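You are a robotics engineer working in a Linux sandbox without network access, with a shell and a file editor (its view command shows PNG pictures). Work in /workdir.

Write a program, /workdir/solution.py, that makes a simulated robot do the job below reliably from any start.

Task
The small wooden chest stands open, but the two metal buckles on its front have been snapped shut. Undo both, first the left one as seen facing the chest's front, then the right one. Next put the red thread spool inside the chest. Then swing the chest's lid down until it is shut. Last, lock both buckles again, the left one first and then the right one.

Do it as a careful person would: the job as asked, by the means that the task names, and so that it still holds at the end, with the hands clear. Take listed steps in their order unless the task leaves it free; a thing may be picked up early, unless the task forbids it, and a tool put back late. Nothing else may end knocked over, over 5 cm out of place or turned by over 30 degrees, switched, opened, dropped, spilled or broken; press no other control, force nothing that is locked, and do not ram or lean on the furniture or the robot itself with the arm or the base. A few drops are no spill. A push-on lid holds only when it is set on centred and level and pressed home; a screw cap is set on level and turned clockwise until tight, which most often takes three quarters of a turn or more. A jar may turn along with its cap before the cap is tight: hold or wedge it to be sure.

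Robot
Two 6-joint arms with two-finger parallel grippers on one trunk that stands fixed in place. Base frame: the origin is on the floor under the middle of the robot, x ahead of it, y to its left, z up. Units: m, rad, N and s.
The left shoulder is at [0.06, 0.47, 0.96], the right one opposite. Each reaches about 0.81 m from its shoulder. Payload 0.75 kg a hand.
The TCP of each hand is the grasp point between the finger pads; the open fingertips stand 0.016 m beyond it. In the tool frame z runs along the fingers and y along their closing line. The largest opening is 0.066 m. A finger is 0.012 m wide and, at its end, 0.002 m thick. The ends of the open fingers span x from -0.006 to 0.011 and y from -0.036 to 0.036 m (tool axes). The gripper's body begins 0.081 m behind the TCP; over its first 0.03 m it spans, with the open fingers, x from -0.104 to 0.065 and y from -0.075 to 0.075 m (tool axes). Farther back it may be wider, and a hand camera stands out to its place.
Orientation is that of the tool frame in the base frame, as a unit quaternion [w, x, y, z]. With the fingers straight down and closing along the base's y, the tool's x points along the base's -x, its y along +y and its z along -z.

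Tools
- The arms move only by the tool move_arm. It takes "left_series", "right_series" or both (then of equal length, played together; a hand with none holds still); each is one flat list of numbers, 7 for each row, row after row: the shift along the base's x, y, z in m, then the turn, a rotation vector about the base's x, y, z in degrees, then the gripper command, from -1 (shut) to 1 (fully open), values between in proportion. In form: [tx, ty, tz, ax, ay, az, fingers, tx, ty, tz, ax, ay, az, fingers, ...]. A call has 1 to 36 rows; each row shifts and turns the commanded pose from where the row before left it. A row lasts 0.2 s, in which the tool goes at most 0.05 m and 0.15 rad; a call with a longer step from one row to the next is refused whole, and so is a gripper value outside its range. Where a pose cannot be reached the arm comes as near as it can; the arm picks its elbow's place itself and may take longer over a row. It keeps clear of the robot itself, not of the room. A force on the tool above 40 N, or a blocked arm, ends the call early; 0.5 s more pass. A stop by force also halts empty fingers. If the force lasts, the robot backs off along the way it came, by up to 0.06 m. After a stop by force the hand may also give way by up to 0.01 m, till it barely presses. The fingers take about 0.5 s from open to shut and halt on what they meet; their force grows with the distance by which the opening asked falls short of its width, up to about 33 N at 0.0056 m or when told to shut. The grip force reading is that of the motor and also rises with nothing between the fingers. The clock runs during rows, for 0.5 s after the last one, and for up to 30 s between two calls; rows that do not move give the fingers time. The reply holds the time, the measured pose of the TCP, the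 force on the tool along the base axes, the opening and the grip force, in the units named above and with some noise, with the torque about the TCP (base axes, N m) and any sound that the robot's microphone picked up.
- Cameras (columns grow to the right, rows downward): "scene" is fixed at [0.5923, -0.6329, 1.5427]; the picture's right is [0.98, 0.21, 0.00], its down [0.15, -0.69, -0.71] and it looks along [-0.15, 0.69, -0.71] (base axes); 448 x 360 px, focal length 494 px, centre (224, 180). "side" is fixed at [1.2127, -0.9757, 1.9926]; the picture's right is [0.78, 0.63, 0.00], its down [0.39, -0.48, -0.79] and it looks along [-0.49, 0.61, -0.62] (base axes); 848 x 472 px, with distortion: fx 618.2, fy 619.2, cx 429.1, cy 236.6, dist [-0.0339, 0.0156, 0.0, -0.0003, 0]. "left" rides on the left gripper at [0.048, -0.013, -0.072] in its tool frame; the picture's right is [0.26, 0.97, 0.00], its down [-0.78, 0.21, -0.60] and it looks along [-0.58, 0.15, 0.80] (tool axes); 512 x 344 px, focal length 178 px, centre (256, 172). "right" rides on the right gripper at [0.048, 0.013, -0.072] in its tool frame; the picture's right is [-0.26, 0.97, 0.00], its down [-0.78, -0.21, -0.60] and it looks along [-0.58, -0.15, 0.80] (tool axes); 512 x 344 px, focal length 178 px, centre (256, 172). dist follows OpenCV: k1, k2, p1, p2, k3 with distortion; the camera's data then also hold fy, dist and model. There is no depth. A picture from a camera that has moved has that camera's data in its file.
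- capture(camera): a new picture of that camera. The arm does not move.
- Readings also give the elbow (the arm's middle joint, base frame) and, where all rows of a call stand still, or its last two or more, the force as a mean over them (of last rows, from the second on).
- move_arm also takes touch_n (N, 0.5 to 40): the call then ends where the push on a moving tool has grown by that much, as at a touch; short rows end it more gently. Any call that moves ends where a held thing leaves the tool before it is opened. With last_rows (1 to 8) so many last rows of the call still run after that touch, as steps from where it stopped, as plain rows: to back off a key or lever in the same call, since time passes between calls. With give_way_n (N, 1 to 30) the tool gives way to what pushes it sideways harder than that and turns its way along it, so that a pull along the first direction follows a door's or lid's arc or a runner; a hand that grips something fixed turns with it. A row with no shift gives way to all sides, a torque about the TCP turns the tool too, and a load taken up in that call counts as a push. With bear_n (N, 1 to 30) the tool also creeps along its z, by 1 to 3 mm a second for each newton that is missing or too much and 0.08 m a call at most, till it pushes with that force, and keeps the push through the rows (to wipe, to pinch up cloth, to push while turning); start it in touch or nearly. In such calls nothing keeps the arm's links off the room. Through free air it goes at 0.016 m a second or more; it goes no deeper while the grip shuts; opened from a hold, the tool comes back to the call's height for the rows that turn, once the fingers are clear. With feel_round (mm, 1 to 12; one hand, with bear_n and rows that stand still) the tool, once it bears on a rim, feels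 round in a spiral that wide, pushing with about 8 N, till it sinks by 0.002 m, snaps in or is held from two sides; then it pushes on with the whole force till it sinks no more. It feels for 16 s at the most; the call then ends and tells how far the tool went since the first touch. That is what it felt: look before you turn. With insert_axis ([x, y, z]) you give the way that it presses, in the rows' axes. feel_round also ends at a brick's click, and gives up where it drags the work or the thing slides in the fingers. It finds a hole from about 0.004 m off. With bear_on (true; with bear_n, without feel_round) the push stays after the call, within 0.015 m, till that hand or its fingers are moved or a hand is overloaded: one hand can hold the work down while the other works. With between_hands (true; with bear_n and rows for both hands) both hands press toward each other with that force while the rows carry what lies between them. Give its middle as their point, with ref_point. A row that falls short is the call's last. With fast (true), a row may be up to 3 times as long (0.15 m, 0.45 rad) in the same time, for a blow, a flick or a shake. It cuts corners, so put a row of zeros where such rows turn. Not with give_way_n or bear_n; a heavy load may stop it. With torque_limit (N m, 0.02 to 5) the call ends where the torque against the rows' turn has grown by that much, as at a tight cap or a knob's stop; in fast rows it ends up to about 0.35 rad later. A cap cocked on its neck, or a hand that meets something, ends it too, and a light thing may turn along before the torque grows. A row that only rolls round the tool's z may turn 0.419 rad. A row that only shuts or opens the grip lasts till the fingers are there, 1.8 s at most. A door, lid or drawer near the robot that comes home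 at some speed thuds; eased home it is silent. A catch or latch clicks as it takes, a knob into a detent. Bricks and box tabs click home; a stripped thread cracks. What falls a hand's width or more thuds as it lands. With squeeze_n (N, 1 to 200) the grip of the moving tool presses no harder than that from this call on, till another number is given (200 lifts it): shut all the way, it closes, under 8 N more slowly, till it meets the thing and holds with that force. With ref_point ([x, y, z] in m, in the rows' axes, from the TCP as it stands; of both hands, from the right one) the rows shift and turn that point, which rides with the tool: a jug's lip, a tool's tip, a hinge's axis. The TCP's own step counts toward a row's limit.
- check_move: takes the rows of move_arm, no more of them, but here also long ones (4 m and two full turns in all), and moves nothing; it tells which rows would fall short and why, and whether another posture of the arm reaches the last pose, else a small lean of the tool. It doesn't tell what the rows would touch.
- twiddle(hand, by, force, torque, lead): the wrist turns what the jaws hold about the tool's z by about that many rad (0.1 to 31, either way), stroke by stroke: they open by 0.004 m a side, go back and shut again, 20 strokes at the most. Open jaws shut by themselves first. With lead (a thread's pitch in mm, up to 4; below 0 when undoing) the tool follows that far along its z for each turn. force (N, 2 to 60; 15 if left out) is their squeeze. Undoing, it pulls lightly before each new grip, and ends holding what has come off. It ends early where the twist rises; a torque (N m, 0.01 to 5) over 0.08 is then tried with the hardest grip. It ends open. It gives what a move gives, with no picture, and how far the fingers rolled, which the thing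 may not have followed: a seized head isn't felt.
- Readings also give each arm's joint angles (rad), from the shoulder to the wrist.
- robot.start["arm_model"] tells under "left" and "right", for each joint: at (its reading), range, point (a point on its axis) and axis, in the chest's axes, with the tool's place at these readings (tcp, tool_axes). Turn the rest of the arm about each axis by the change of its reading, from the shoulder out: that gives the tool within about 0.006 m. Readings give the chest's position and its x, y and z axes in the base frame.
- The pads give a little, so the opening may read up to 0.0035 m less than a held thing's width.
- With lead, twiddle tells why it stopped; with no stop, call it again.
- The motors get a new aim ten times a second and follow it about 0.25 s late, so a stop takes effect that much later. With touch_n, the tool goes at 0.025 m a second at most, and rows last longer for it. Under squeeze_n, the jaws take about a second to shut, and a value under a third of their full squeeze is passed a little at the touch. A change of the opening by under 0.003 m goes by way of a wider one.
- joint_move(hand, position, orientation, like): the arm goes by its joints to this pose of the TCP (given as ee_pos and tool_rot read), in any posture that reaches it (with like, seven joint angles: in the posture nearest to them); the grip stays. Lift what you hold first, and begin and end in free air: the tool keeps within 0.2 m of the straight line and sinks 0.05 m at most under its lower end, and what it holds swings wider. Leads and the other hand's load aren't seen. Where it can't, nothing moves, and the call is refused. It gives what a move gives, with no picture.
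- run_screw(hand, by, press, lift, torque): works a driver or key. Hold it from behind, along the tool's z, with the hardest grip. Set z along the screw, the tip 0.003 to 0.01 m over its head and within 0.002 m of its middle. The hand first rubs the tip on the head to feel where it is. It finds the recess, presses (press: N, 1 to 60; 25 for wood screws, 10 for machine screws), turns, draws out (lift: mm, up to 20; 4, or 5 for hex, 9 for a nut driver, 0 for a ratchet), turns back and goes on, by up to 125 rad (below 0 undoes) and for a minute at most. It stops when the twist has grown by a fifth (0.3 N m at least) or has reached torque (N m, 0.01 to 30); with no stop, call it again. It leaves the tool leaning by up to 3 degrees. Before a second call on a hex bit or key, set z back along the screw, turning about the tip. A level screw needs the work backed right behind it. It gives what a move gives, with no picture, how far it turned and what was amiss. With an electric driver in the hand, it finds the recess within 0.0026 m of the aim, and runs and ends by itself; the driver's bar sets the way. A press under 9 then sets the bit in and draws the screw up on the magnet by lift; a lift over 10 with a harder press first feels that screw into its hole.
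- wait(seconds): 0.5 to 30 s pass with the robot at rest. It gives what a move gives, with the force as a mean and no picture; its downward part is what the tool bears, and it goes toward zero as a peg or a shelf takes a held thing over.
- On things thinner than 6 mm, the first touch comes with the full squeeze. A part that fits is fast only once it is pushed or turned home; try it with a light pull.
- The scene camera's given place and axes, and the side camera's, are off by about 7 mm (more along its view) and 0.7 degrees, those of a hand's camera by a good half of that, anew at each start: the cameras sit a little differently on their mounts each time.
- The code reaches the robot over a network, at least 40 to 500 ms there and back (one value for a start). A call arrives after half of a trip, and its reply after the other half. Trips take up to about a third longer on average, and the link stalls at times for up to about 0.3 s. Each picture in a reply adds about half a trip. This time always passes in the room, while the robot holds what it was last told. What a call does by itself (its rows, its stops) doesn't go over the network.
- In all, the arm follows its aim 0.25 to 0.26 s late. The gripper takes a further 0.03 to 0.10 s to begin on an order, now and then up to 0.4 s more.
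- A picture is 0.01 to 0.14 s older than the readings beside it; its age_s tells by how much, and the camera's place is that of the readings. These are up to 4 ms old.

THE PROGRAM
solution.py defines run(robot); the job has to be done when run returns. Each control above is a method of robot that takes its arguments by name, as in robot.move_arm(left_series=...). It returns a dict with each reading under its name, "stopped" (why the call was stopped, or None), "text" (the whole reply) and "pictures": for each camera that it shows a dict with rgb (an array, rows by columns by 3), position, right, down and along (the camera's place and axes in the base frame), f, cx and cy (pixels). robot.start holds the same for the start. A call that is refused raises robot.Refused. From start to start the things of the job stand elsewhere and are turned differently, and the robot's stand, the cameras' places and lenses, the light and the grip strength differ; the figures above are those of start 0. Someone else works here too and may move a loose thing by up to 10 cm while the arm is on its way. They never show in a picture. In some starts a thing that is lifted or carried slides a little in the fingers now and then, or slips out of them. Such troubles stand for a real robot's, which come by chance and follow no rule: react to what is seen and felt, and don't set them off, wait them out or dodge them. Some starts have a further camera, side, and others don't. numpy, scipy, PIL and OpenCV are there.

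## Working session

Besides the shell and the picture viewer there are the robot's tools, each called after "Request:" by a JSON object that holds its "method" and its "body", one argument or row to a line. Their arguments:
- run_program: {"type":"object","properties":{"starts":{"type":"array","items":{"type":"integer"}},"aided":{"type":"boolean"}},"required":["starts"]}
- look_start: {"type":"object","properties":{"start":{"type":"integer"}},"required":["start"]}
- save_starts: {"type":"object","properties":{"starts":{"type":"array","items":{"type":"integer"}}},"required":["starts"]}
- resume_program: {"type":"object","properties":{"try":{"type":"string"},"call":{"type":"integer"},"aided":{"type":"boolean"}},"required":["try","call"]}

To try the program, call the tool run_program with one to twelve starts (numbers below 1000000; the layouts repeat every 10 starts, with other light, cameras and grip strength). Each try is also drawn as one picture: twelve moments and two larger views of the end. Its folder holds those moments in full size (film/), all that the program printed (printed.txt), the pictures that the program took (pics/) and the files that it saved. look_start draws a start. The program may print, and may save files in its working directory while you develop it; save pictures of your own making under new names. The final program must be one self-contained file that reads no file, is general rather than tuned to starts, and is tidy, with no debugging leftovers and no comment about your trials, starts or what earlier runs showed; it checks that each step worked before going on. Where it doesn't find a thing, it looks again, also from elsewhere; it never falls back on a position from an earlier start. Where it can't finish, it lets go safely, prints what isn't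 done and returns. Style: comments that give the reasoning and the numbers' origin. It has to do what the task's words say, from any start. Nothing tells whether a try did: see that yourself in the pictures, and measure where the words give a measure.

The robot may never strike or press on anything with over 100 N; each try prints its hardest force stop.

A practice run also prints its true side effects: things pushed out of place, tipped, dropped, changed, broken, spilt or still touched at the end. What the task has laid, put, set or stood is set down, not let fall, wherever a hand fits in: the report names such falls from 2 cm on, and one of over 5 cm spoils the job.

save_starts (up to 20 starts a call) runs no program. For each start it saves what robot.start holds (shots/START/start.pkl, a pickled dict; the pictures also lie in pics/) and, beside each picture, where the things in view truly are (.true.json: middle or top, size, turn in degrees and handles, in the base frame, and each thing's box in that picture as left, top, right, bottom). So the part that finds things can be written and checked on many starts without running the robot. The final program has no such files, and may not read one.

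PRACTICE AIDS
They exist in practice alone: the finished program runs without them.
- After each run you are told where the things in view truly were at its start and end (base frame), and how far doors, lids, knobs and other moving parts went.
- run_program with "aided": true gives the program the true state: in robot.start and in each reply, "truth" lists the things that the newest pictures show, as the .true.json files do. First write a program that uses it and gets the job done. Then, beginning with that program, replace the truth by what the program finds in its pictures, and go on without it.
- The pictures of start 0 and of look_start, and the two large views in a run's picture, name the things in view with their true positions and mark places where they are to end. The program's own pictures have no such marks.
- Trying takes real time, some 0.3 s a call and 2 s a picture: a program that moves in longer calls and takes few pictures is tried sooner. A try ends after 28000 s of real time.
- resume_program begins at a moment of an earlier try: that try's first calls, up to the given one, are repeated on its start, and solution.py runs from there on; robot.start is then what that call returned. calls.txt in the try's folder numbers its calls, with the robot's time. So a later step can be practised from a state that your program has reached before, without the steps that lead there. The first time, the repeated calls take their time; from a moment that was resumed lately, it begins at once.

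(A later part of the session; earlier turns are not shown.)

Request:
{"method": "run_program", "body": {
  "starts": [30,31,32,33,34,35,36,37,38,39,43,48],
  "aided": true
}}

```text
start 30: the program ran to its end; ended at 264 s after 176 calls; force stops 0; side effects: none; picture: runs/020_start30/film.png
truly, at the start (base frame, m): left chest buckle middle [0.382, 0.023, 0.842], turned to 170.0 degrees (shut 170.0, open 0.0); right chest buckle middle [0.617, -0.212, 0.842], turned to 170.0 degrees (shut 170.0, open 0.0); thread spool middle [0.439, -0.073, 0.781], turned -19.0 degrees; wooden chest middle [0.565, -0.028, 0.833], turned -45.0 degrees; chest lid middle [0.65, 0.056, 0.992], turned to 95.0 degrees (shut 0.0, open 95.0); sponge middle [0.459, 0.545, 1.029]; water jug middle [0.346, 0.714, 1.085], turned 155.0 degrees; top right pine drawer middle [0.525, 0.592, 0.872], slid to 0.0 (shut 0.0, open 0.3); left lid strap middle [0.52, 0.154, 1.039], turned to 88.0 degrees (shut 0.0, open -100.0); kettle switch middle [0.227, 0.881, 1.051], turned to 0.0 degrees (shut 0.0, open 14.0); spray bottle trigger middle [0.582, 0.801, 1.238], turned to -0.0 degrees (shut 0.0, open 20.0)
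truly, at the end (base frame, m): left chest buckle middle [0.382, 0.023, 0.842], turned to 170.0 degrees (shut 170.0, open 0.0); right chest buckle middle [0.617, -0.213, 0.842], turned to 170.0 degrees (shut 170.0, open 0.0); thread spool middle [0.605, -0.113, 0.893], turned -8.0 degrees; wooden chest middle [0.565, -0.029, 0.833], turned -45.0 degrees; chest lid middle [0.566, -0.029, 0.932], turned to -0.0 degrees (shut 0.0, open 95.0); right lid strap middle [0.619, -0.211, 0.861], turned to 0.4 degrees (shut 0.0, open -100.0); sponge middle [0.459, 0.545, 1.029]; notions box lid middle [0.641, -0.104, 0.863], turned -45.0 degrees; water jug middle [0.346, 0.714, 1.085], turned 155.0 degrees; right chest handle middle [0.692, -0.193, 0.829], turned to -50.0 degrees (shut -50.0, open 78.0); notions box middle [0.548, -0.011, 0.793], turned -45.0 degrees; left lid strap middle [0.384, 0.025, 0.861], turned to -0.1 degrees (shut 0.0, open -100.0); top right pine drawer middle [0.525, 0.592, 0.872], slid to 0.0 (shut 0.0, open 0.3)
truly, parts that move: left chest buckle turns from 170 (shut) to 0 (open) degrees: 170 at the start, -0 to 170 on the way, 170 at the end; right chest buckle turns from 170 (shut) to 0 (open) degrees: 170 at the start, 0.3 to 170 on the way, 170 at the end; chest lid turns from 0 (shut) to 95 (open) degrees: 95 at the start, -0 to 95 on the way, -0 at the end; top right pine drawer slides from 0 (shut) to 300 (open) mm: 0 at the start, 0 to 0 on the way, 0 at the end; left lid strap turns from 0 (shut) to -100 (open) degrees: 88 at the start, -33.2 to 88.7 on the way, -0.1 at the end; kettle switch turns from 0 (shut) to 14 (open) degrees: 0 at the start, 0 to 0 on the way, 0 at the end; spray bottle trigger turns from 0 (shut) to 20 (open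) degrees: -0 at the start, -0 to -0 on the way, -0 at the end; left chest handle turns from -50 (shut) to 78 (open) degrees: -0.2 at the start, -2 to -0.2 on the way, -2 at the end
The job is done.

start 31: the program ran to its end; ended at 370 s after 203 calls; force stops 0; side effects: none; picture: runs/020_start31/film.png
truly, at the start (base frame, m): left chest buckle middle [0.417, 0.059, 0.842], turned to 170.0 degrees (shut 170.0, open 0.0); right chest buckle middle [0.652, -0.177, 0.842], turned to 170.0 degrees (shut 170.0, open 0.0); thread spool middle [0.537, -0.122, 0.781], turned -174.0 degrees; wooden chest middle [0.601, 0.007, 0.833], turned -45.0 degrees; chest lid middle [0.685, 0.091, 0.992], turned to 95.0 degrees (shut 0.0, open 95.0); sponge middle [0.495, 0.58, 1.029]; water jug middle [0.382, 0.75, 1.085], turned 155.0 degrees; left lid strap middle [0.555, 0.19, 1.039], turned to 88.0 degrees (shut 0.0, open -100.0); top right pine drawer middle [0.56, 0.628, 0.872], slid to 0.0 (shut 0.0, open 0.3)
truly, at the end (base frame, m): left chest buckle middle [0.417, 0.058, 0.842], turned to 170.0 degrees (shut 170.0, open 0.0); right chest buckle middle [0.651, -0.178, 0.842], turned to 169.9 degrees (shut 170.0, open 0.0); thread spool middle [0.639, -0.076, 0.893], turned 175.0 degrees; wooden chest middle [0.6, 0.005, 0.833], turned -45.0 degrees; chest lid middle [0.601, 0.006, 0.932], turned to -0.0 degrees (shut 0.0, open 95.0); right lid strap middle [0.654, -0.176, 0.861], turned to 0.6 degrees (shut 0.0, open -100.0); notions box lid middle [0.676, -0.07, 0.863], turned -45.0 degrees; sponge middle [0.495, 0.58, 1.029]; right chest handle middle [0.727, -0.158, 0.829], turned to -50.0 degrees (shut -50.0, open 78.0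); water jug middle [0.382, 0.75, 1.085], turned 155.0 degrees; notions box middle [0.582, 0.024, 0.793], turned -45.0 degrees; left lid strap middle [0.419, 0.06, 0.861], turned to 0.3 degrees (shut 0.0, open -100.0); top right pine drawer middle [0.56, 0.628, 0.872], slid to 0.0 (shut 0.0, open 0.3)
truly, parts that move: left chest buckle turns from 170 (shut) to 0 (open) degrees: 170 at the start, -0 to 170 on the way, 170 at the end; right chest buckle turns from 170 (shut) to 0 (open) degrees: 170 at the start, -0 to 170 on the way, 169.9 at the end; chest lid turns from 0 (shut) to 95 (open) degrees: 95 at the start, -0 to 95 on the way, -0 at the end; left lid strap turns from 0 (shut) to -100 (open) degrees: 88 at the start, -18.7 to 88.6 on the way, 0.3 at the end; top right pine drawer slides from 0 (shut) to 300 (open) mm: 0 at the start, 0 to 0 on the way, 0 at the end; left chest handle turns from -50 (shut) to 78 (open) degrees: -0.2 at the start, -2.4 to -0.2 on the way, -2.4 at the end; right chest handle turns from -50 (shut) to 78 (open) degrees: -50 at the start, -50 to -50 on the way, -50 at the end; right lid strap turns from 0 (shut) to -100 (open) degrees: 88 at the start, -23 to 88.6 on the way, 0.6 at the end
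The job is done.

start 32: the program ran to its end; ended at 283 s after 187 calls; force stops 0; side effects: none; picture: runs/020_start32/film.png
truly, at the start (base frame, m): left chest buckle middle [0.415, 0.063, 0.842], turned to 170.0 degrees (shut 170.0, open 0.0); right chest buckle middle [0.651, -0.172, 0.842], turned to 170.0 degrees (shut 170.0, open 0.0); thread spool middle [0.519, -0.078, 0.781], turned -67.0 degrees; wooden chest middle [0.598, 0.012, 0.833], turned -45.0 degrees; chest lid middle [0.683, 0.097, 0.992], turned to 95.0 degrees (shut 0.0, open 95.0); sponge middle [0.459, 0.545, 1.029]; water jug middle [0.346, 0.714, 1.085], turned 155.0 degrees; top right pine drawer middle [0.525, 0.592, 0.872], slid to 0.0 (shut 0.0, open 0.3); left lid strap middle [0.552, 0.195, 1.039], turned to 88.0 degrees (shut 0.0, open -100.0); kettle switch middle [0.227, 0.881, 1.051], turned to 0.0 degrees (shut 0.0, open 14.0); spray bottle middle [0.615, 0.785, 1.148], turned -25.0 degrees
truly, at the end (base frame, m): left chest buckle middle [0.416, 0.064, 0.842], turned to 170.0 degrees (shut 170.0, open 0.0); right chest buckle middle [0.651, -0.173, 0.842], turned to 169.9 degrees (shut 170.0, open 0.0); thread spool middle [0.638, -0.072, 0.893], turned -77.0 degrees; wooden chest middle [0.599, 0.011, 0.833], turned -45.0 degrees; chest lid middle [0.6, 0.012, 0.932], turned to -0.0 degrees (shut 0.0, open 95.0); right lid strap middle [0.653, -0.171, 0.861], turned to 0.6 degrees (shut 0.0, open -100.0); sponge middle [0.459, 0.545, 1.029]; notions box lid middle [0.675, -0.064, 0.863], turned -45.0 degrees; water jug middle [0.346, 0.714, 1.085], turned 155.0 degrees; right chest handle middle [0.726, -0.153, 0.829], turned to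 -50.0 degrees (shut -50.0, open 78.0); notions box middle [0.582, 0.03, 0.793], turned -45.0 degrees; left lid strap middle [0.418, 0.066, 0.861], turned to 0.3 degrees (shut 0.0, open -100.0); top right pine drawer middle [0.525, 0.592, 0.872], slid to 0.0 (shut 0.0, open 0.3); kettle switch middle [0.227, 0.881, 1.051], turned to 0.0 degrees (shut 0.0, open 14.0)
truly, parts that move: left chest buckle turns from 170 (shut) to 0 (open) degrees: 170 at the start, -0 to 170 on the way, 170 at the end; right chest buckle turns from 170 (shut) to 0 (open) degrees: 170 at the start, -0 to 170 on the way, 169.9 at the end; chest lid turns from 0 (shut) to 95 (open) degrees: 95 at the start, -0 to 95 on the way, -0 at the end; top right pine drawer slides from 0 (shut) to 300 (open) mm: 0 at the start, 0 to 0 on the way, 0 at the end; left lid strap turns from 0 (shut) to -100 (open) degrees: 88 at the start, -40 to 88.9 on the way, 0.3 at the end; kettle switch turns from 0 (shut) to 14 (open) degrees: 0 at the start, 0 to 0 on the way, 0 at the end; left chest handle turns from -50 (shut) to 78 (open) degrees: -0.2 at the start, -1.8 to -0.2 on the way, -1.8 at the end; right chest handle turns from -50 (shut) to 78 (open) degrees: -50 at the start, -50 to -50 on the way, -50 at the end
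The job is done.

start 33: the program ran to its end; ended at 561 s after 457 calls; force stops 0; side effects: none; picture: runs/020_start33/film.png
truly, at the start (base frame, m): left chest buckle middle [0.347, 0.129, 0.842], turned to 170.0 degrees (shut 170.0, open 0.0); right chest buckle middle [0.588, -0.101, 0.842], turned to 170.0 degrees (shut 170.0, open 0.0); thread spool middle [0.373, -0.012, 0.781], turned -82.0 degrees; wooden chest middle [0.532, 0.081, 0.833], turned -44.0 degrees; chest lid middle [0.615, 0.168, 0.992], turned to 95.0 degrees (shut 0.0, open 95.0); sponge middle [0.389, 0.615, 1.029]; left lid strap middle [0.482, 0.263, 1.039], turned to 88.0 degrees (shut 0.0, open -100.0); water jug middle [0.275, 0.785, 1.085], turned 155.0 degrees; top right pine drawer middle [0.454, 0.663, 0.872], slid to 0.0 (shut 0.0, open 0.3); left chest handle middle [0.355, 0.215, 0.845], turned to -0.2 degrees (shut -50.0, open 78.0)
truly, at the end (base frame, m): left chest buckle middle [0.35, 0.135, 0.842], turned to 170.0 degrees (shut 170.0, open 0.0); right chest buckle middle [0.587, -0.099, 0.842], turned to 170.0 degrees (shut 170.0, open 0.0); thread spool middle [0.373, -0.012, 0.781], turned -82.0 degrees; wooden chest middle [0.534, 0.084, 0.833], turned -45.0 degrees; chest lid middle [0.618, 0.169, 0.992], turned to 95.0 degrees (shut 0.0, open 95.0); left chest handle middle [0.359, 0.221, 0.845], turned to -0.7 degrees (shut -50.0, open 78.0); sponge middle [0.389, 0.615, 1.029]; left lid strap middle [0.488, 0.267, 1.039], turned to 89.3 degrees (shut 0.0, open -100.0); notions box middle [0.516, 0.102, 0.793], turned -45.0 degrees; water jug middle [0.275, 0.785, 1.085], turned 155.0 degrees; notions box lid middle [0.61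, 0.009, 0.863], turned -45.0 degrees; notions box middle [0.61, 0.009, 0.845], turned -45.0 degrees; notions box lid middle [0.61, 0.009, 0.811], turned -45.0 degrees; top right pine drawer middle [0.454, 0.663, 0.872], slid to 0.0 (shut 0.0, open 0.3); right chest handle middle [0.662, -0.079, 0.829], turned to -50.0 degrees (shut -50.0, open 78.0); right lid strap middle [0.727, 0.03, 1.04], turned to 89.1 degrees (shut 0.0, open -100.0)
truly, parts that move: left chest buckle turns from 170 (shut) to 0 (open) degrees: 170 at the start, 169.8 to 170 on the way, 170 at the end; right chest buckle turns from 170 (shut) to 0 (open) degrees: 170 at the start, 170 to 170 on the way, 170 at the end; chest lid turns from 0 (shut) to 95 (open) degrees: 95 at the start, 95 to 95 on the way, 95 at the end; left lid strap turns from 0 (shut) to -100 (open) degrees: 88 at the start, 88 to 89.3 on the way, 89.3 at the end; top right pine drawer slides from 0 (shut) to 300 (open) mm: 0 at the start, 0 to 0 on the way, 0 at the end; left chest handle turns from -50 (shut) to 78 (open) degrees: -0.2 at the start, -0.7 to -0.2 on the way, -0.7 at the end; right chest handle turns from -50 (shut) to 78 (open) degrees: -50 at the start, -50 to -50 on the way, -50 at the end; right lid strap turns from 0 (shut) to -100 (open) degrees: 88 at the start, 88 to 89.1 on the way, 89.1 at the end
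Stopped: the left buckle doesn't go all the way.
Not done: undo the left buckle, undo the right buckle, put the spool in the chest, shut the lid, lock the left buckle, lock the right buckle.

start 34: the program ran to its end; ended at 352 s after 198 calls; force stops 0; side effects: none; picture: runs/020_start34/film.png
truly, at the start (base frame, m): left chest buckle middle [0.417, 0.059, 0.842], turned to 170.0 degrees (shut 170.0, open 0.0); right chest buckle middle [0.652, -0.177, 0.842], turned to 170.0 degrees (shut 170.0, open 0.0); thread spool middle [0.472, -0.042, 0.781], turned 163.0 degrees; wooden chest middle [0.601, 0.007, 0.833], turned -45.0 degrees; chest lid middle [0.685, 0.091, 0.992], turned to 95.0 degrees (shut 0.0, open 95.0); sponge middle [0.495, 0.58, 1.029]; water jug middle [0.382, 0.75, 1.085], turned 155.0 degrees; left lid strap middle [0.555, 0.19, 1.039], turned to 88.0 degrees (shut 0.0, open -100.0); top right pine drawer middle [0.56, 0.628, 0.872], slid to 0.0 (shut 0.0, open 0.3)
truly, at the end (base frame, m): left chest buckle middle [0.416, 0.059, 0.842], turned to 170.0 degrees (shut 170.0, open 0.0); right chest buckle middle [0.648, -0.18, 0.842], turned to 169.9 degrees (shut 170.0, open 0.0); thread spool middle [0.636, -0.081, 0.893], turned -177.0 degrees; wooden chest middle [0.599, 0.004, 0.833], turned -46.0 degrees; chest lid middle [0.599, 0.005, 0.932], turned to -0.0 degrees (shut 0.0, open 95.0); right lid strap middle [0.65, -0.178, 0.861], turned to -0.3 degrees (shut 0.0, open -100.0); notions box lid middle [0.674, -0.071, 0.863], turned -46.0 degrees; right chest handle middle [0.723, -0.161, 0.829], turned to -50.0 degrees (shut -50.0, open 78.0); notions box middle [0.581, 0.023, 0.793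], turned -46.0 degrees; left lid strap middle [0.418, 0.061, 0.861], turned to 0.3 degrees (shut 0.0, open -100.0); top right pine drawer middle [0.56, 0.628, 0.872], slid to 0.0 (shut 0.0, open 0.3)
truly, parts that move: left chest buckle turns from 170 (shut) to 0 (open) degrees: 170 at the start, 2.3 to 170 on the way, 170 at the end; right chest buckle turns from 170 (shut) to 0 (open) degrees: 170 at the start, 2 to 170 on the way, 169.9 at the end; chest lid turns from 0 (shut) to 95 (open) degrees: 95 at the start, -0 to 95 on the way, -0 at the end; left lid strap turns from 0 (shut) to -100 (open) degrees: 88 at the start, -34.4 to 89.3 on the way, 0.3 at the end; top right pine drawer slides from 0 (shut) to 300 (open) mm: 0 at the start, 0 to 0 on the way, 0 at the end; left chest handle turns from -50 (shut) to 78 (open) degrees: -0.2 at the start, -2.2 to -0.2 on the way, -2.2 at the end; right chest handle turns from -50 (shut) to 78 (open) degrees: -50 at the start, -50 to -50 on the way, -50 at the end; right lid strap turns from 0 (shut) to -100 (open) degrees: 88 at the start, -35.8 to 89.1 on the way, -0.3 at the end
The job is done.

start 35: the program ran to its end; ended at 278 s after 185 calls; force stops 0; side effects: none; picture: runs/020_start35/film.png
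truly, at the start (base frame, m): left chest buckle middle [0.382, 0.023, 0.842], turned to 170.0 degrees (shut 170.0, open 0.0); right chest buckle middle [0.617, -0.212, 0.842], turned to 170.0 degrees (shut 170.0, open 0.0); thread spool middle [0.385, -0.032, 0.781], turned -76.0 degrees; wooden chest middle [0.565, -0.029, 0.833], turned -45.0 degrees; chest lid middle [0.65, 0.056, 0.992], turned to 95.0 degrees (shut 0.0, open 95.0); sponge middle [0.46, 0.544, 1.029]; water jug middle [0.346, 0.714, 1.085], turned 155.0 degrees; top right pine drawer middle [0.525, 0.592, 0.872], slid to 0.0 (shut 0.0, open 0.3); left lid strap middle [0.52, 0.154, 1.039], turned to 88.0 degrees (shut 0.0, open -100.0); spray bottle trigger middle [0.582, 0.8, 1.238], turned to -0.0 degrees (shut 0.0, open 20.0); kettle switch middle [0.227, 0.881, 1.051], turned to 0.0 degrees (shut 0.0, open 14.0)
truly, at the end (base frame, m): left chest buckle middle [0.383, 0.026, 0.842], turned to 170.0 degrees (shut 170.0, open 0.0); right chest buckle middle [0.617, -0.211, 0.842], turned to 170.0 degrees (shut 170.0, open 0.0); thread spool middle [0.605, -0.111, 0.893], turned -67.0 degrees; wooden chest middle [0.567, -0.027, 0.833], turned -45.0 degrees; chest lid middle [0.567, -0.027, 0.932], turned to -0.0 degrees (shut 0.0, open 95.0); right lid strap middle [0.619, -0.209, 0.861], turned to 0.6 degrees (shut 0.0, open -100.0); sponge middle [0.46, 0.544, 1.029]; notions box lid middle [0.642, -0.103, 0.863], turned -45.0 degrees; right chest handle middle [0.693, -0.191, 0.829], turned to -50.0 degrees (shut -50.0, open 78.0); water jug middle [0.346, 0.714, 1.085], turned 155.0 degrees; notions box middle [0.549, -0.009, 0.793], turned -45.0 degrees; left lid strap middle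 [0.386, 0.028, 0.861], turned to 0.4 degrees (shut 0.0, open -100.0); top right pine drawer middle [0.525, 0.592, 0.872], slid to 0.0 (shut 0.0, open 0.3)
truly, parts that move: left chest buckle turns from 170 (shut) to 0 (open) degrees: 170 at the start, -0 to 170 on the way, 170 at the end; right chest buckle turns from 170 (shut) to 0 (open) degrees: 170 at the start, -0 to 170 on the way, 170 at the end; chest lid turns from 0 (shut) to 95 (open) degrees: 95 at the start, -0 to 95 on the way, -0 at the end; top right pine drawer slides from 0 (shut) to 300 (open) mm: 0 at the start, 0 to 0 on the way, 0 at the end; left lid strap turns from 0 (shut) to -100 (open) degrees: 88 at the start, -43.9 to 88.4 on the way, 0.4 at the end; spray bottle trigger turns from 0 (shut) to 20 (open) degrees: -0 at the start, -0 to -0 on the way, -0 at the end; kettle switch turns from 0 (shut) to 14 (open) degrees: 0 at the start, 0 to 0 on the way, 0 at the end; left chest handle turns from -50 (shut) to 78 (open) degrees: -0.2 at the start, -2 to -0.2 on the way, -2 at the end
The job is done.

start 36: the program ran to its end; ended at 265 s after 173 calls; force stops 0; side effects: none; picture: runs/020_start36/film.png
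truly, at the start (base frame, m): left chest buckle middle [0.382, 0.023, 0.842], turned to 170.0 degrees (shut 170.0, open 0.0); right chest buckle middle [0.617, -0.212, 0.842], turned to 170.0 degrees (shut 170.0, open 0.0); thread spool middle [0.518, -0.155, 0.781], turned 87.0 degrees; wooden chest middle [0.565, -0.029, 0.833], turned -45.0 degrees; chest lid middle [0.65, 0.056, 0.992], turned to 95.0 degrees (shut 0.0, open 95.0); sponge middle [0.46, 0.544, 1.029]; water jug middle [0.346, 0.714, 1.085], turned 155.0 degrees; top right pine drawer middle [0.525, 0.592, 0.872], slid to 0.0 (shut 0.0, open 0.3); left lid strap middle [0.52, 0.154, 1.039], turned to 88.0 degrees (shut 0.0, open -100.0); kettle switch middle [0.227, 0.881, 1.051], turned to 0.0 degrees (shut 0.0, open 14.0); spray bottle trigger middle [0.582, 0.8, 1.238], turned to -0.0 degrees (shut 0.0, open 20.0); left chest handle middle [0.391, 0.109, 0.845], turned to -0.2 degrees (shut -50.0, open 78.0); spray bottle middle [0.615, 0.785, 1.148], turned -25.0 degrees
truly, at the end (base frame, m): left chest buckle middle [0.382, 0.021, 0.842], turned to 170.0 degrees (shut 170.0, open 0.0); right chest buckle middle [0.618, -0.214, 0.842], turned to 169.9 degrees (shut 170.0, open 0.0); thread spool middle [0.605, -0.111, 0.893], turned 78.0 degrees; wooden chest middle [0.566, -0.03, 0.833], turned -45.0 degrees; chest lid middle [0.566, -0.03, 0.932], turned to -0.0 degrees (shut 0.0, open 95.0); right lid strap middle [0.62, -0.212, 0.861], turned to 0.4 degrees (shut 0.0, open -100.0); sponge middle [0.46, 0.544, 1.029]; water jug middle [0.346, 0.714, 1.085], turned 155.0 degrees; notions box lid middle [0.642, -0.105, 0.863], turned -45.0 degrees; right chest handle middle [0.693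, -0.193, 0.829], turned to -50.0 degrees (shut -50.0, open 78.0); notions box middle [0.548, -0.012, 0.793], turned -45.0 degrees; left lid strap middle [0.384, 0.023, 0.861], turned to 0.1 degrees (shut 0.0, open -100.0); top right pine drawer middle [0.525, 0.592, 0.872], slid to 0.0 (shut 0.0, open 0.3); kettle switch middle [0.227, 0.881, 1.051], turned to 0.0 degrees (shut 0.0, open 14.0)
truly, parts that move: left chest buckle turns from 170 (shut) to 0 (open) degrees: 170 at the start, 2.4 to 170 on the way, 170 at the end; right chest buckle turns from 170 (shut) to 0 (open) degrees: 170 at the start, 2 to 170 on the way, 169.9 at the end; chest lid turns from 0 (shut) to 95 (open) degrees: 95 at the start, -0 to 95 on the way, -0 at the end; top right pine drawer slides from 0 (shut) to 300 (open) mm: 0 at the start, 0 to 0 on the way, 0 at the end; left lid strap turns from 0 (shut) to -100 (open) degrees: 88 at the start, -27.2 to 88.4 on the way, 0.1 at the end; kettle switch turns from 0 (shut) to 14 (open) degrees: 0 at the start, 0 to 0 on the way, 0 at the end; spray bottle trigger turns from 0 (shut) to 20 (open) degrees: -0 at the start, -0 to -0 on the way, -0 at the end; left chest handle turns from -50 (shut) to 78 (open) degrees: -0.2 at the start, -1.9 to -0.2 on the way, -1.9 at the end
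The job is done.

start 37: the program ran to its end; ended at 313 s after 190 calls; force stops 0; side effects: none; picture: runs/020_start37/film.png
truly, at the start (base frame, m): left chest buckle middle [0.382, 0.023, 0.842], turned to 170.0 degrees (shut 170.0, open 0.0); right chest buckle middle [0.617, -0.212, 0.842], turned to 170.0 degrees (shut 170.0, open 0.0); thread spool middle [0.552, -0.205, 0.781], turned 58.0 degrees; wooden chest middle [0.565, -0.029, 0.833], turned -45.0 degrees; chest lid middle [0.65, 0.056, 0.992], turned to 95.0 degrees (shut 0.0, open 95.0); sponge middle [0.46, 0.544, 1.029]; water jug middle [0.346, 0.714, 1.085], turned 155.0 degrees; top right pine drawer middle [0.525, 0.592, 0.872], slid to 0.0 (shut 0.0, open 0.3); left lid strap middle [0.52, 0.154, 1.039], turned to 88.0 degrees (shut 0.0, open -100.0); kettle switch middle [0.227, 0.881, 1.051], turned to 0.0 degrees (shut 0.0, open 14.0); spray bottle trigger middle [0.582, 0.8, 1.238], turned to -0.0 degrees (shut 0.0, open 20.0); left chest handle middle [0.391, 0.109, 0.845], turned to -0.2 degrees (shut -50.0, open 78.0); spray bottle middle [0.615, 0.785, 1.148], turned -25.0 degrees
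truly, at the end (base frame, m): left chest buckle middle [0.382, 0.023, 0.842], turned to 170.0 degrees (shut 170.0, open 0.0); right chest buckle middle [0.618, -0.213, 0.842], turned to 169.9 degrees (shut 170.0, open 0.0); thread spool middle [0.604, -0.113, 0.893], turned 56.0 degrees; wooden chest middle [0.566, -0.029, 0.833], turned -45.0 degrees; chest lid middle [0.566, -0.029, 0.932], turned to -0.0 degrees (shut 0.0, open 95.0); right lid strap middle [0.62, -0.211, 0.861], turned to 0.2 degrees (shut 0.0, open -100.0); sponge middle [0.46, 0.544, 1.029]; water jug middle [0.346, 0.714, 1.085], turned 155.0 degrees; notions box lid middle [0.642, -0.104, 0.863], turned -45.0 degrees; right chest handle middle [0.693, -0.192, 0.829], turned to -50.0 degrees (shut -50.0, open 78.0); notions box middle [0.548, -0.011, 0.793], turned -45.0 degrees; left lid strap middle [0.384, 0.024, 0.861], turned to 0.3 degrees (shut 0.0, open -100.0); top right pine drawer middle [0.525, 0.592, 0.872], slid to 0.0 (shut 0.0, open 0.3); kettle switch middle [0.227, 0.881, 1.051], turned to 0.0 degrees (shut 0.0, open 14.0)
truly, parts that move: left chest buckle turns from 170 (shut) to 0 (open) degrees: 170 at the start, 1.3 to 170 on the way, 170 at the end; right chest buckle turns from 170 (shut) to 0 (open) degrees: 170 at the start, 4.1 to 170 on the way, 169.9 at the end; chest lid turns from 0 (shut) to 95 (open) degrees: 95 at the start, -0 to 95 on the way, -0 at the end; top right pine drawer slides from 0 (shut) to 300 (open) mm: 0 at the start, 0 to 0 on the way, 0 at the end; left lid strap turns from 0 (shut) to -100 (open) degrees: 88 at the start, -47.2 to 88.4 on the way, 0.3 at the end; kettle switch turns from 0 (shut) to 14 (open) degrees: 0 at the start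, 0 to 0 on the way, 0 at the end; spray bottle trigger turns from 0 (shut) to 20 (open) degrees: -0 at the start, -0 to -0 on the way, -0 at the end; left chest handle turns from -50 (shut) to 78 (open) degrees: -0.2 at the start, -1.9 to -0.2 on the way, -1.9 at the end
The job is done.

start 38: the program ran to its end; ended at 638 s after 459 calls; force stops 0; side effects: none; picture: runs/020_start38/film.png
truly, at the start (base frame, m): left chest buckle middle [0.311, 0.094, 0.842], turned to 170.0 degrees (shut 170.0, open 0.0); right chest buckle middle [0.546, -0.142, 0.842], turned to 170.0 degrees (shut 170.0, open 0.0); thread spool middle [0.38, -0.025, 0.781], turned -173.0 degrees; wooden chest middle [0.495, 0.042, 0.833], turned -45.0 degrees; chest lid middle [0.579, 0.127, 0.992], turned to 95.0 degrees (shut 0.0, open 95.0); left lid strap middle [0.449, 0.225, 1.039], turned to 88.0 degrees (shut 0.0, open -100.0); left chest handle middle [0.32, 0.18, 0.845], turned to -0.2 degrees (shut -50.0, open 78.0)
truly, at the end (base frame, m): left chest buckle middle [0.314, 0.105, 0.842], turned to 170.0 degrees (shut 170.0, open 0.0); right chest buckle middle [0.541, -0.138, 0.842], turned to 170.0 degrees (shut 170.0, open 0.0); thread spool middle [0.38, -0.025, 0.781], turned -173.0 degrees; wooden chest middle [0.495, 0.047, 0.833], turned -47.0 degrees; chest lid middle [0.583, 0.129, 0.992], turned to 95.0 degrees (shut 0.0, open 95.0); left chest handle middle [0.326, 0.191, 0.845], turned to -1.1 degrees (shut -50.0, open 78.0); sponge middle [0.389, 0.615, 1.029]; left lid strap middle [0.457, 0.232, 1.039], turned to 89.9 degrees (shut 0.0, open -100.0); notions box middle [0.478, 0.065, 0.793], turned -47.0 degrees;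 water jug middle [0.276, 0.785, 1.085], turned 155.0 degrees; notions box lid middle [0.569, -0.031, 0.863], turned -47.0 degrees; notions box middle [0.569, -0.031, 0.845], turned -47.0 degrees; notions box lid middle [0.569, -0.031, 0.811], turned -47.0 degrees; top right pine drawer middle [0.454, 0.663, 0.872], slid to 0.0 (shut 0.0, open 0.3); right chest handle middle [0.617, -0.121, 0.829], turned to -50.0 degrees (shut -50.0, open 78.0); right lid strap middle [0.687, -0.014, 1.04], turned to 90.1 degrees (shut 0.0, open -100.0)
truly, parts that move: left chest buckle turns from 170 (shut) to 0 (open) degrees: 170 at the start, 153.3 to 170 on the way, 170 at the end; right chest buckle turns from 170 (shut) to 0 (open) degrees: 170 at the start, 170 to 170 on the way, 170 at the end; chest lid turns from 0 (shut) to 95 (open) degrees: 95 at the start, 95 to 95 on the way, 95 at the end; left lid strap turns from 0 (shut) to -100 (open) degrees: 88 at the start, 88 to 89.9 on the way, 89.9 at the end; left chest handle turns from -50 (shut) to 78 (open) degrees: -0.2 at the start, -1.1 to -0.2 on the way, -1.1 at the end; top right pine drawer slides from 0 (shut) to 300 (open) mm: 0 at the start, 0 to 0 on the way, 0 at the end; right chest handle turns from -50 (shut) to 78 (open) degrees: -50 at the start, -50 to -50 on the way, -50 at the end; right lid strap turns from 0 (shut) to -100 (open) degrees: 88 at the start, 88 to 90.1 on the way, 90.1 at the end
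Stopped: the left buckle doesn't go all the way.
Not done: undo the left buckle, undo the right buckle, put the spool in the chest, shut the lid, lock the left buckle, lock the right buckle.

start 39: the program ran to its end; ended at 347 s after 200 calls; force stops 0; side effects: none; picture: runs/020_start39/film.png
truly, at the start (base frame, m): left chest buckle middle [0.382, 0.023, 0.842], turned to 170.0 degrees (shut 170.0, open 0.0); right chest buckle middle [0.617, -0.212, 0.842], turned to 170.0 degrees (shut 170.0, open 0.0); thread spool middle [0.419, -0.071, 0.781], turned 122.0 degrees; wooden chest middle [0.565, -0.028, 0.833], turned -45.0 degrees; chest lid middle [0.65, 0.056, 0.992], turned to 95.0 degrees (shut 0.0, open 95.0); sponge middle [0.459, 0.545, 1.029]; water jug middle [0.346, 0.714, 1.085], turned 155.0 degrees; top right pine drawer middle [0.525, 0.592, 0.872], slid to 0.0 (shut 0.0, open 0.3); left lid strap middle [0.52, 0.154, 1.039], turned to 88.0 degrees (shut 0.0, open -100.0); spray bottle trigger middle [0.582, 0.801, 1.238], turned to -0.0 degrees (shut 0.0, open 20.0); spray bottle middle [0.615, 0.785, 1.148], turned -25.0 degrees
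truly, at the end (base frame, m): left chest buckle middle [0.383, 0.024, 0.842], turned to 170.0 degrees (shut 170.0, open 0.0); right chest buckle middle [0.617, -0.212, 0.842], turned to 170.0 degrees (shut 170.0, open 0.0); thread spool middle [0.607, -0.113, 0.893], turned 130.0 degrees; wooden chest middle [0.566, -0.029, 0.833], turned -45.0 degrees; chest lid middle [0.567, -0.028, 0.932], turned to -0.0 degrees (shut 0.0, open 95.0); right lid strap middle [0.62, -0.21, 0.861], turned to 0.6 degrees (shut 0.0, open -100.0); sponge middle [0.459, 0.545, 1.029]; water jug middle [0.346, 0.714, 1.085], turned 155.0 degrees; notions box lid middle [0.642, -0.104, 0.863], turned -45.0 degrees; right chest handle middle [0.693, -0.192, 0.829], turned to -50.0 degrees (shut -50.0, open 78.0); notions box middle [0.549, -0.01, 0.793], turned -45.0 degrees; left lid strap middle [0.385, 0.026, 0.861], turned to 0.5 degrees (shut 0.0, open -100.0); top right pine drawer middle [0.525, 0.592, 0.872], slid to 0.0 (shut 0.0, open 0.3); kettle switch middle [0.227, 0.881, 1.051], turned to 0.0 degrees (shut 0.0, open 14.0)
truly, parts that move: left chest buckle turns from 170 (shut) to 0 (open) degrees: 170 at the start, -0 to 170 on the way, 170 at the end; right chest buckle turns from 170 (shut) to 0 (open) degrees: 170 at the start, 2.3 to 170 on the way, 170 at the end; chest lid turns from 0 (shut) to 95 (open) degrees: 95 at the start, -0 to 95 on the way, -0 at the end; top right pine drawer slides from 0 (shut) to 300 (open) mm: 0 at the start, 0 to 0 on the way, 0 at the end; left lid strap turns from 0 (shut) to -100 (open) degrees: 88 at the start, -32.6 to 88.4 on the way, 0.5 at the end; spray bottle trigger turns from 0 (shut) to 20 (open) degrees: -0 at the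 start, -0 to -0 on the way, -0 at the end; left chest handle turns from -50 (shut) to 78 (open) degrees: -0.2 at the start, -2.1 to -0.2 on the way, -2.1 at the end; right chest handle turns from -50 (shut) to 78 (open) degrees: -50 at the start, -50 to -50 on the way, -50 at the end
The job is done.

start 43: the program ran to its end; ended at 272 s after 188 calls; force stops 0; side effects: none; picture: runs/020_start43/film.png
truly, at the start (base frame, m): left chest buckle middle [0.347, 0.129, 0.842], turned to 170.0 degrees (shut 170.0, open 0.0); right chest buckle middle [0.588, -0.101, 0.842], turned to 170.0 degrees (shut 170.0, open 0.0); thread spool middle [0.373, -0.012, 0.781], turned -82.0 degrees; wooden chest middle [0.532, 0.081, 0.833], turned -44.0 degrees; chest lid middle [0.615, 0.167, 0.992], turned to 95.0 degrees (shut 0.0, open 95.0); left lid strap middle [0.482, 0.263, 1.039], turned to 88.0 degrees (shut 0.0, open -100.0); left chest handle middle [0.355, 0.215, 0.845], turned to -0.2 degrees (shut -50.0, open 78.0)
truly, at the end (base frame, m): left chest buckle middle [0.348, 0.13, 0.842], turned to 170.0 degrees (shut 170.0, open 0.0); right chest buckle middle [0.587, -0.102, 0.842], turned to 169.9 degrees (shut 170.0, open 0.0); thread spool middle [0.572, -0.001, 0.893], turned -73.0 degrees; wooden chest middle [0.532, 0.081, 0.833], turned -44.0 degrees; chest lid middle [0.533, 0.081, 0.932], turned to -0.0 degrees (shut 0.0, open 95.0); right lid strap middle [0.589, -0.1, 0.861], turned to 0.1 degrees (shut 0.0, open -100.0); sponge middle [0.389, 0.615, 1.029]; notions box lid middle [0.61, 0.007, 0.863], turned -44.0 degrees; right chest handle middle [0.662, -0.08, 0.829], turned to -50.0 degrees (shut -50.0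, open 78.0); water jug middle [0.276, 0.785, 1.085], turned 155.0 degrees; notions box middle [0.514, 0.099, 0.793], turned -44.0 degrees; left lid strap middle [0.35, 0.132, 0.861], turned to 0.2 degrees (shut 0.0, open -100.0); top right pine drawer middle [0.454, 0.663, 0.872], slid to 0.0 (shut 0.0, open 0.3); left chest handle middle [0.356, 0.216, 0.844], turned to -1.9 degrees (shut -50.0, open 78.0)
truly, parts that move: left chest buckle turns from 170 (shut) to 0 (open) degrees: 170 at the start, 2 to 170 on the way, 170 at the end; right chest buckle turns from 170 (shut) to 0 (open) degrees: 170 at the start, 1.5 to 170 on the way, 169.9 at the end; chest lid turns from 0 (shut) to 95 (open) degrees: 95 at the start, -0 to 95 on the way, -0 at the end; left lid strap turns from 0 (shut) to -100 (open) degrees: 88 at the start, -46.2 to 88.4 on the way, 0.2 at the end; left chest handle turns from -50 (shut) to 78 (open) degrees: -0.2 at the start, -1.9 to -0.2 on the way, -1.9 at the end; top right pine drawer slides from 0 (shut) to 300 (open) mm: 0 at the start, 0 to 0 on the way, 0 at the end; right chest handle turns from -50 (shut) to 78 (open) degrees: -50 at the start, -50 to -50 on the way, -50 at the end; right lid strap turns from 0 (shut) to -100 (open) degrees: 88 at the start, -28.9 to 88.4 on the way, 0.1 at the end
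The job is done.

start 48: the program ran to its end; ended at 257 s after 173 calls; force stops 0; side effects: none; picture: runs/020_start48/film.png
truly, at the start (base frame, m): left chest buckle middle [0.311, 0.094, 0.842], turned to 170.0 degrees (shut 170.0, open 0.0); right chest buckle middle [0.546, -0.142, 0.842], turned to 170.0 degrees (shut 170.0, open 0.0); thread spool middle [0.38, -0.025, 0.781], turned -173.0 degrees; wooden chest middle [0.495, 0.042, 0.833], turned -45.0 degrees; chest lid middle [0.579, 0.127, 0.992], turned to 95.0 degrees (shut 0.0, open 95.0); sponge middle [0.389, 0.615, 1.029]; left lid strap middle [0.449, 0.225, 1.039], turned to 88.0 degrees (shut 0.0, open -100.0); water jug middle [0.276, 0.785, 1.085], turned 155.0 degrees; top right pine drawer middle [0.454, 0.663, 0.872], slid to 0.0 (shut 0.0, open 0.3); left chest handle middle [0.32, 0.18, 0.845], turned to -0.2 degrees (shut -50.0, open 78.0)
truly, at the end (base frame, m): left chest buckle middle [0.312, 0.094, 0.842], turned to 170.0 degrees (shut 170.0, open 0.0); right chest buckle middle [0.548, -0.142, 0.842], turned to 170.0 degrees (shut 170.0, open 0.0); thread spool middle [0.535, -0.042, 0.893], turned -163.0 degrees; wooden chest middle [0.496, 0.042, 0.833], turned -45.0 degrees; chest lid middle [0.497, 0.042, 0.932], turned to -0.0 degrees (shut 0.0, open 95.0); right lid strap middle [0.55, -0.14, 0.861], turned to 0.6 degrees (shut 0.0, open -100.0); sponge middle [0.389, 0.615, 1.029]; notions box lid middle [0.572, -0.033, 0.863], turned -45.0 degrees; right chest handle middle [0.623, -0.121, 0.829], turned to -50.0 degrees (shut -50.0, open 78.0); water jug middle [0.276, 0.785, 1.085], turned 155.0 degrees; notions box middle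 [0.478, 0.06, 0.793], turned -45.0 degrees; top right pine drawer middle [0.454, 0.663, 0.872], slid to 0.0 (shut 0.0, open 0.3); left lid strap middle [0.314, 0.096, 0.861], turned to 0.2 degrees (shut 0.0, open -100.0); left chest handle middle [0.322, 0.18, 0.844], turned to -2.0 degrees (shut -50.0, open 78.0)
truly, parts that move: left chest buckle turns from 170 (shut) to 0 (open) degrees: 170 at the start, 1.2 to 170 on the way, 170 at the end; right chest buckle turns from 170 (shut) to 0 (open) degrees: 170 at the start, -0 to 170 on the way, 170 at the end; chest lid turns from 0 (shut) to 95 (open) degrees: 95 at the start, -0 to 95 on the way, -0 at the end; left lid strap turns from 0 (shut) to -100 (open) degrees: 88 at the start, -21 to 88.5 on the way, 0.2 at the end; top right pine drawer slides from 0 (shut) to 300 (open) mm: 0 at the start, 0 to 0 on the way, 0 at the end; left chest handle turns from -50 (shut) to 78 (open) degrees: -0.2 at the start, -2 to -0.2 on the way, -2 at the end; right chest handle turns from -50 (shut) to 78 (open) degrees: -50 at the start, -50 to -50 on the way, -50 at the end; right lid strap turns from 0 (shut) to -100 (open) degrees: 88 at the start, -48 to 88.5 on the way, 0.6 at the end
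The job is done.
```

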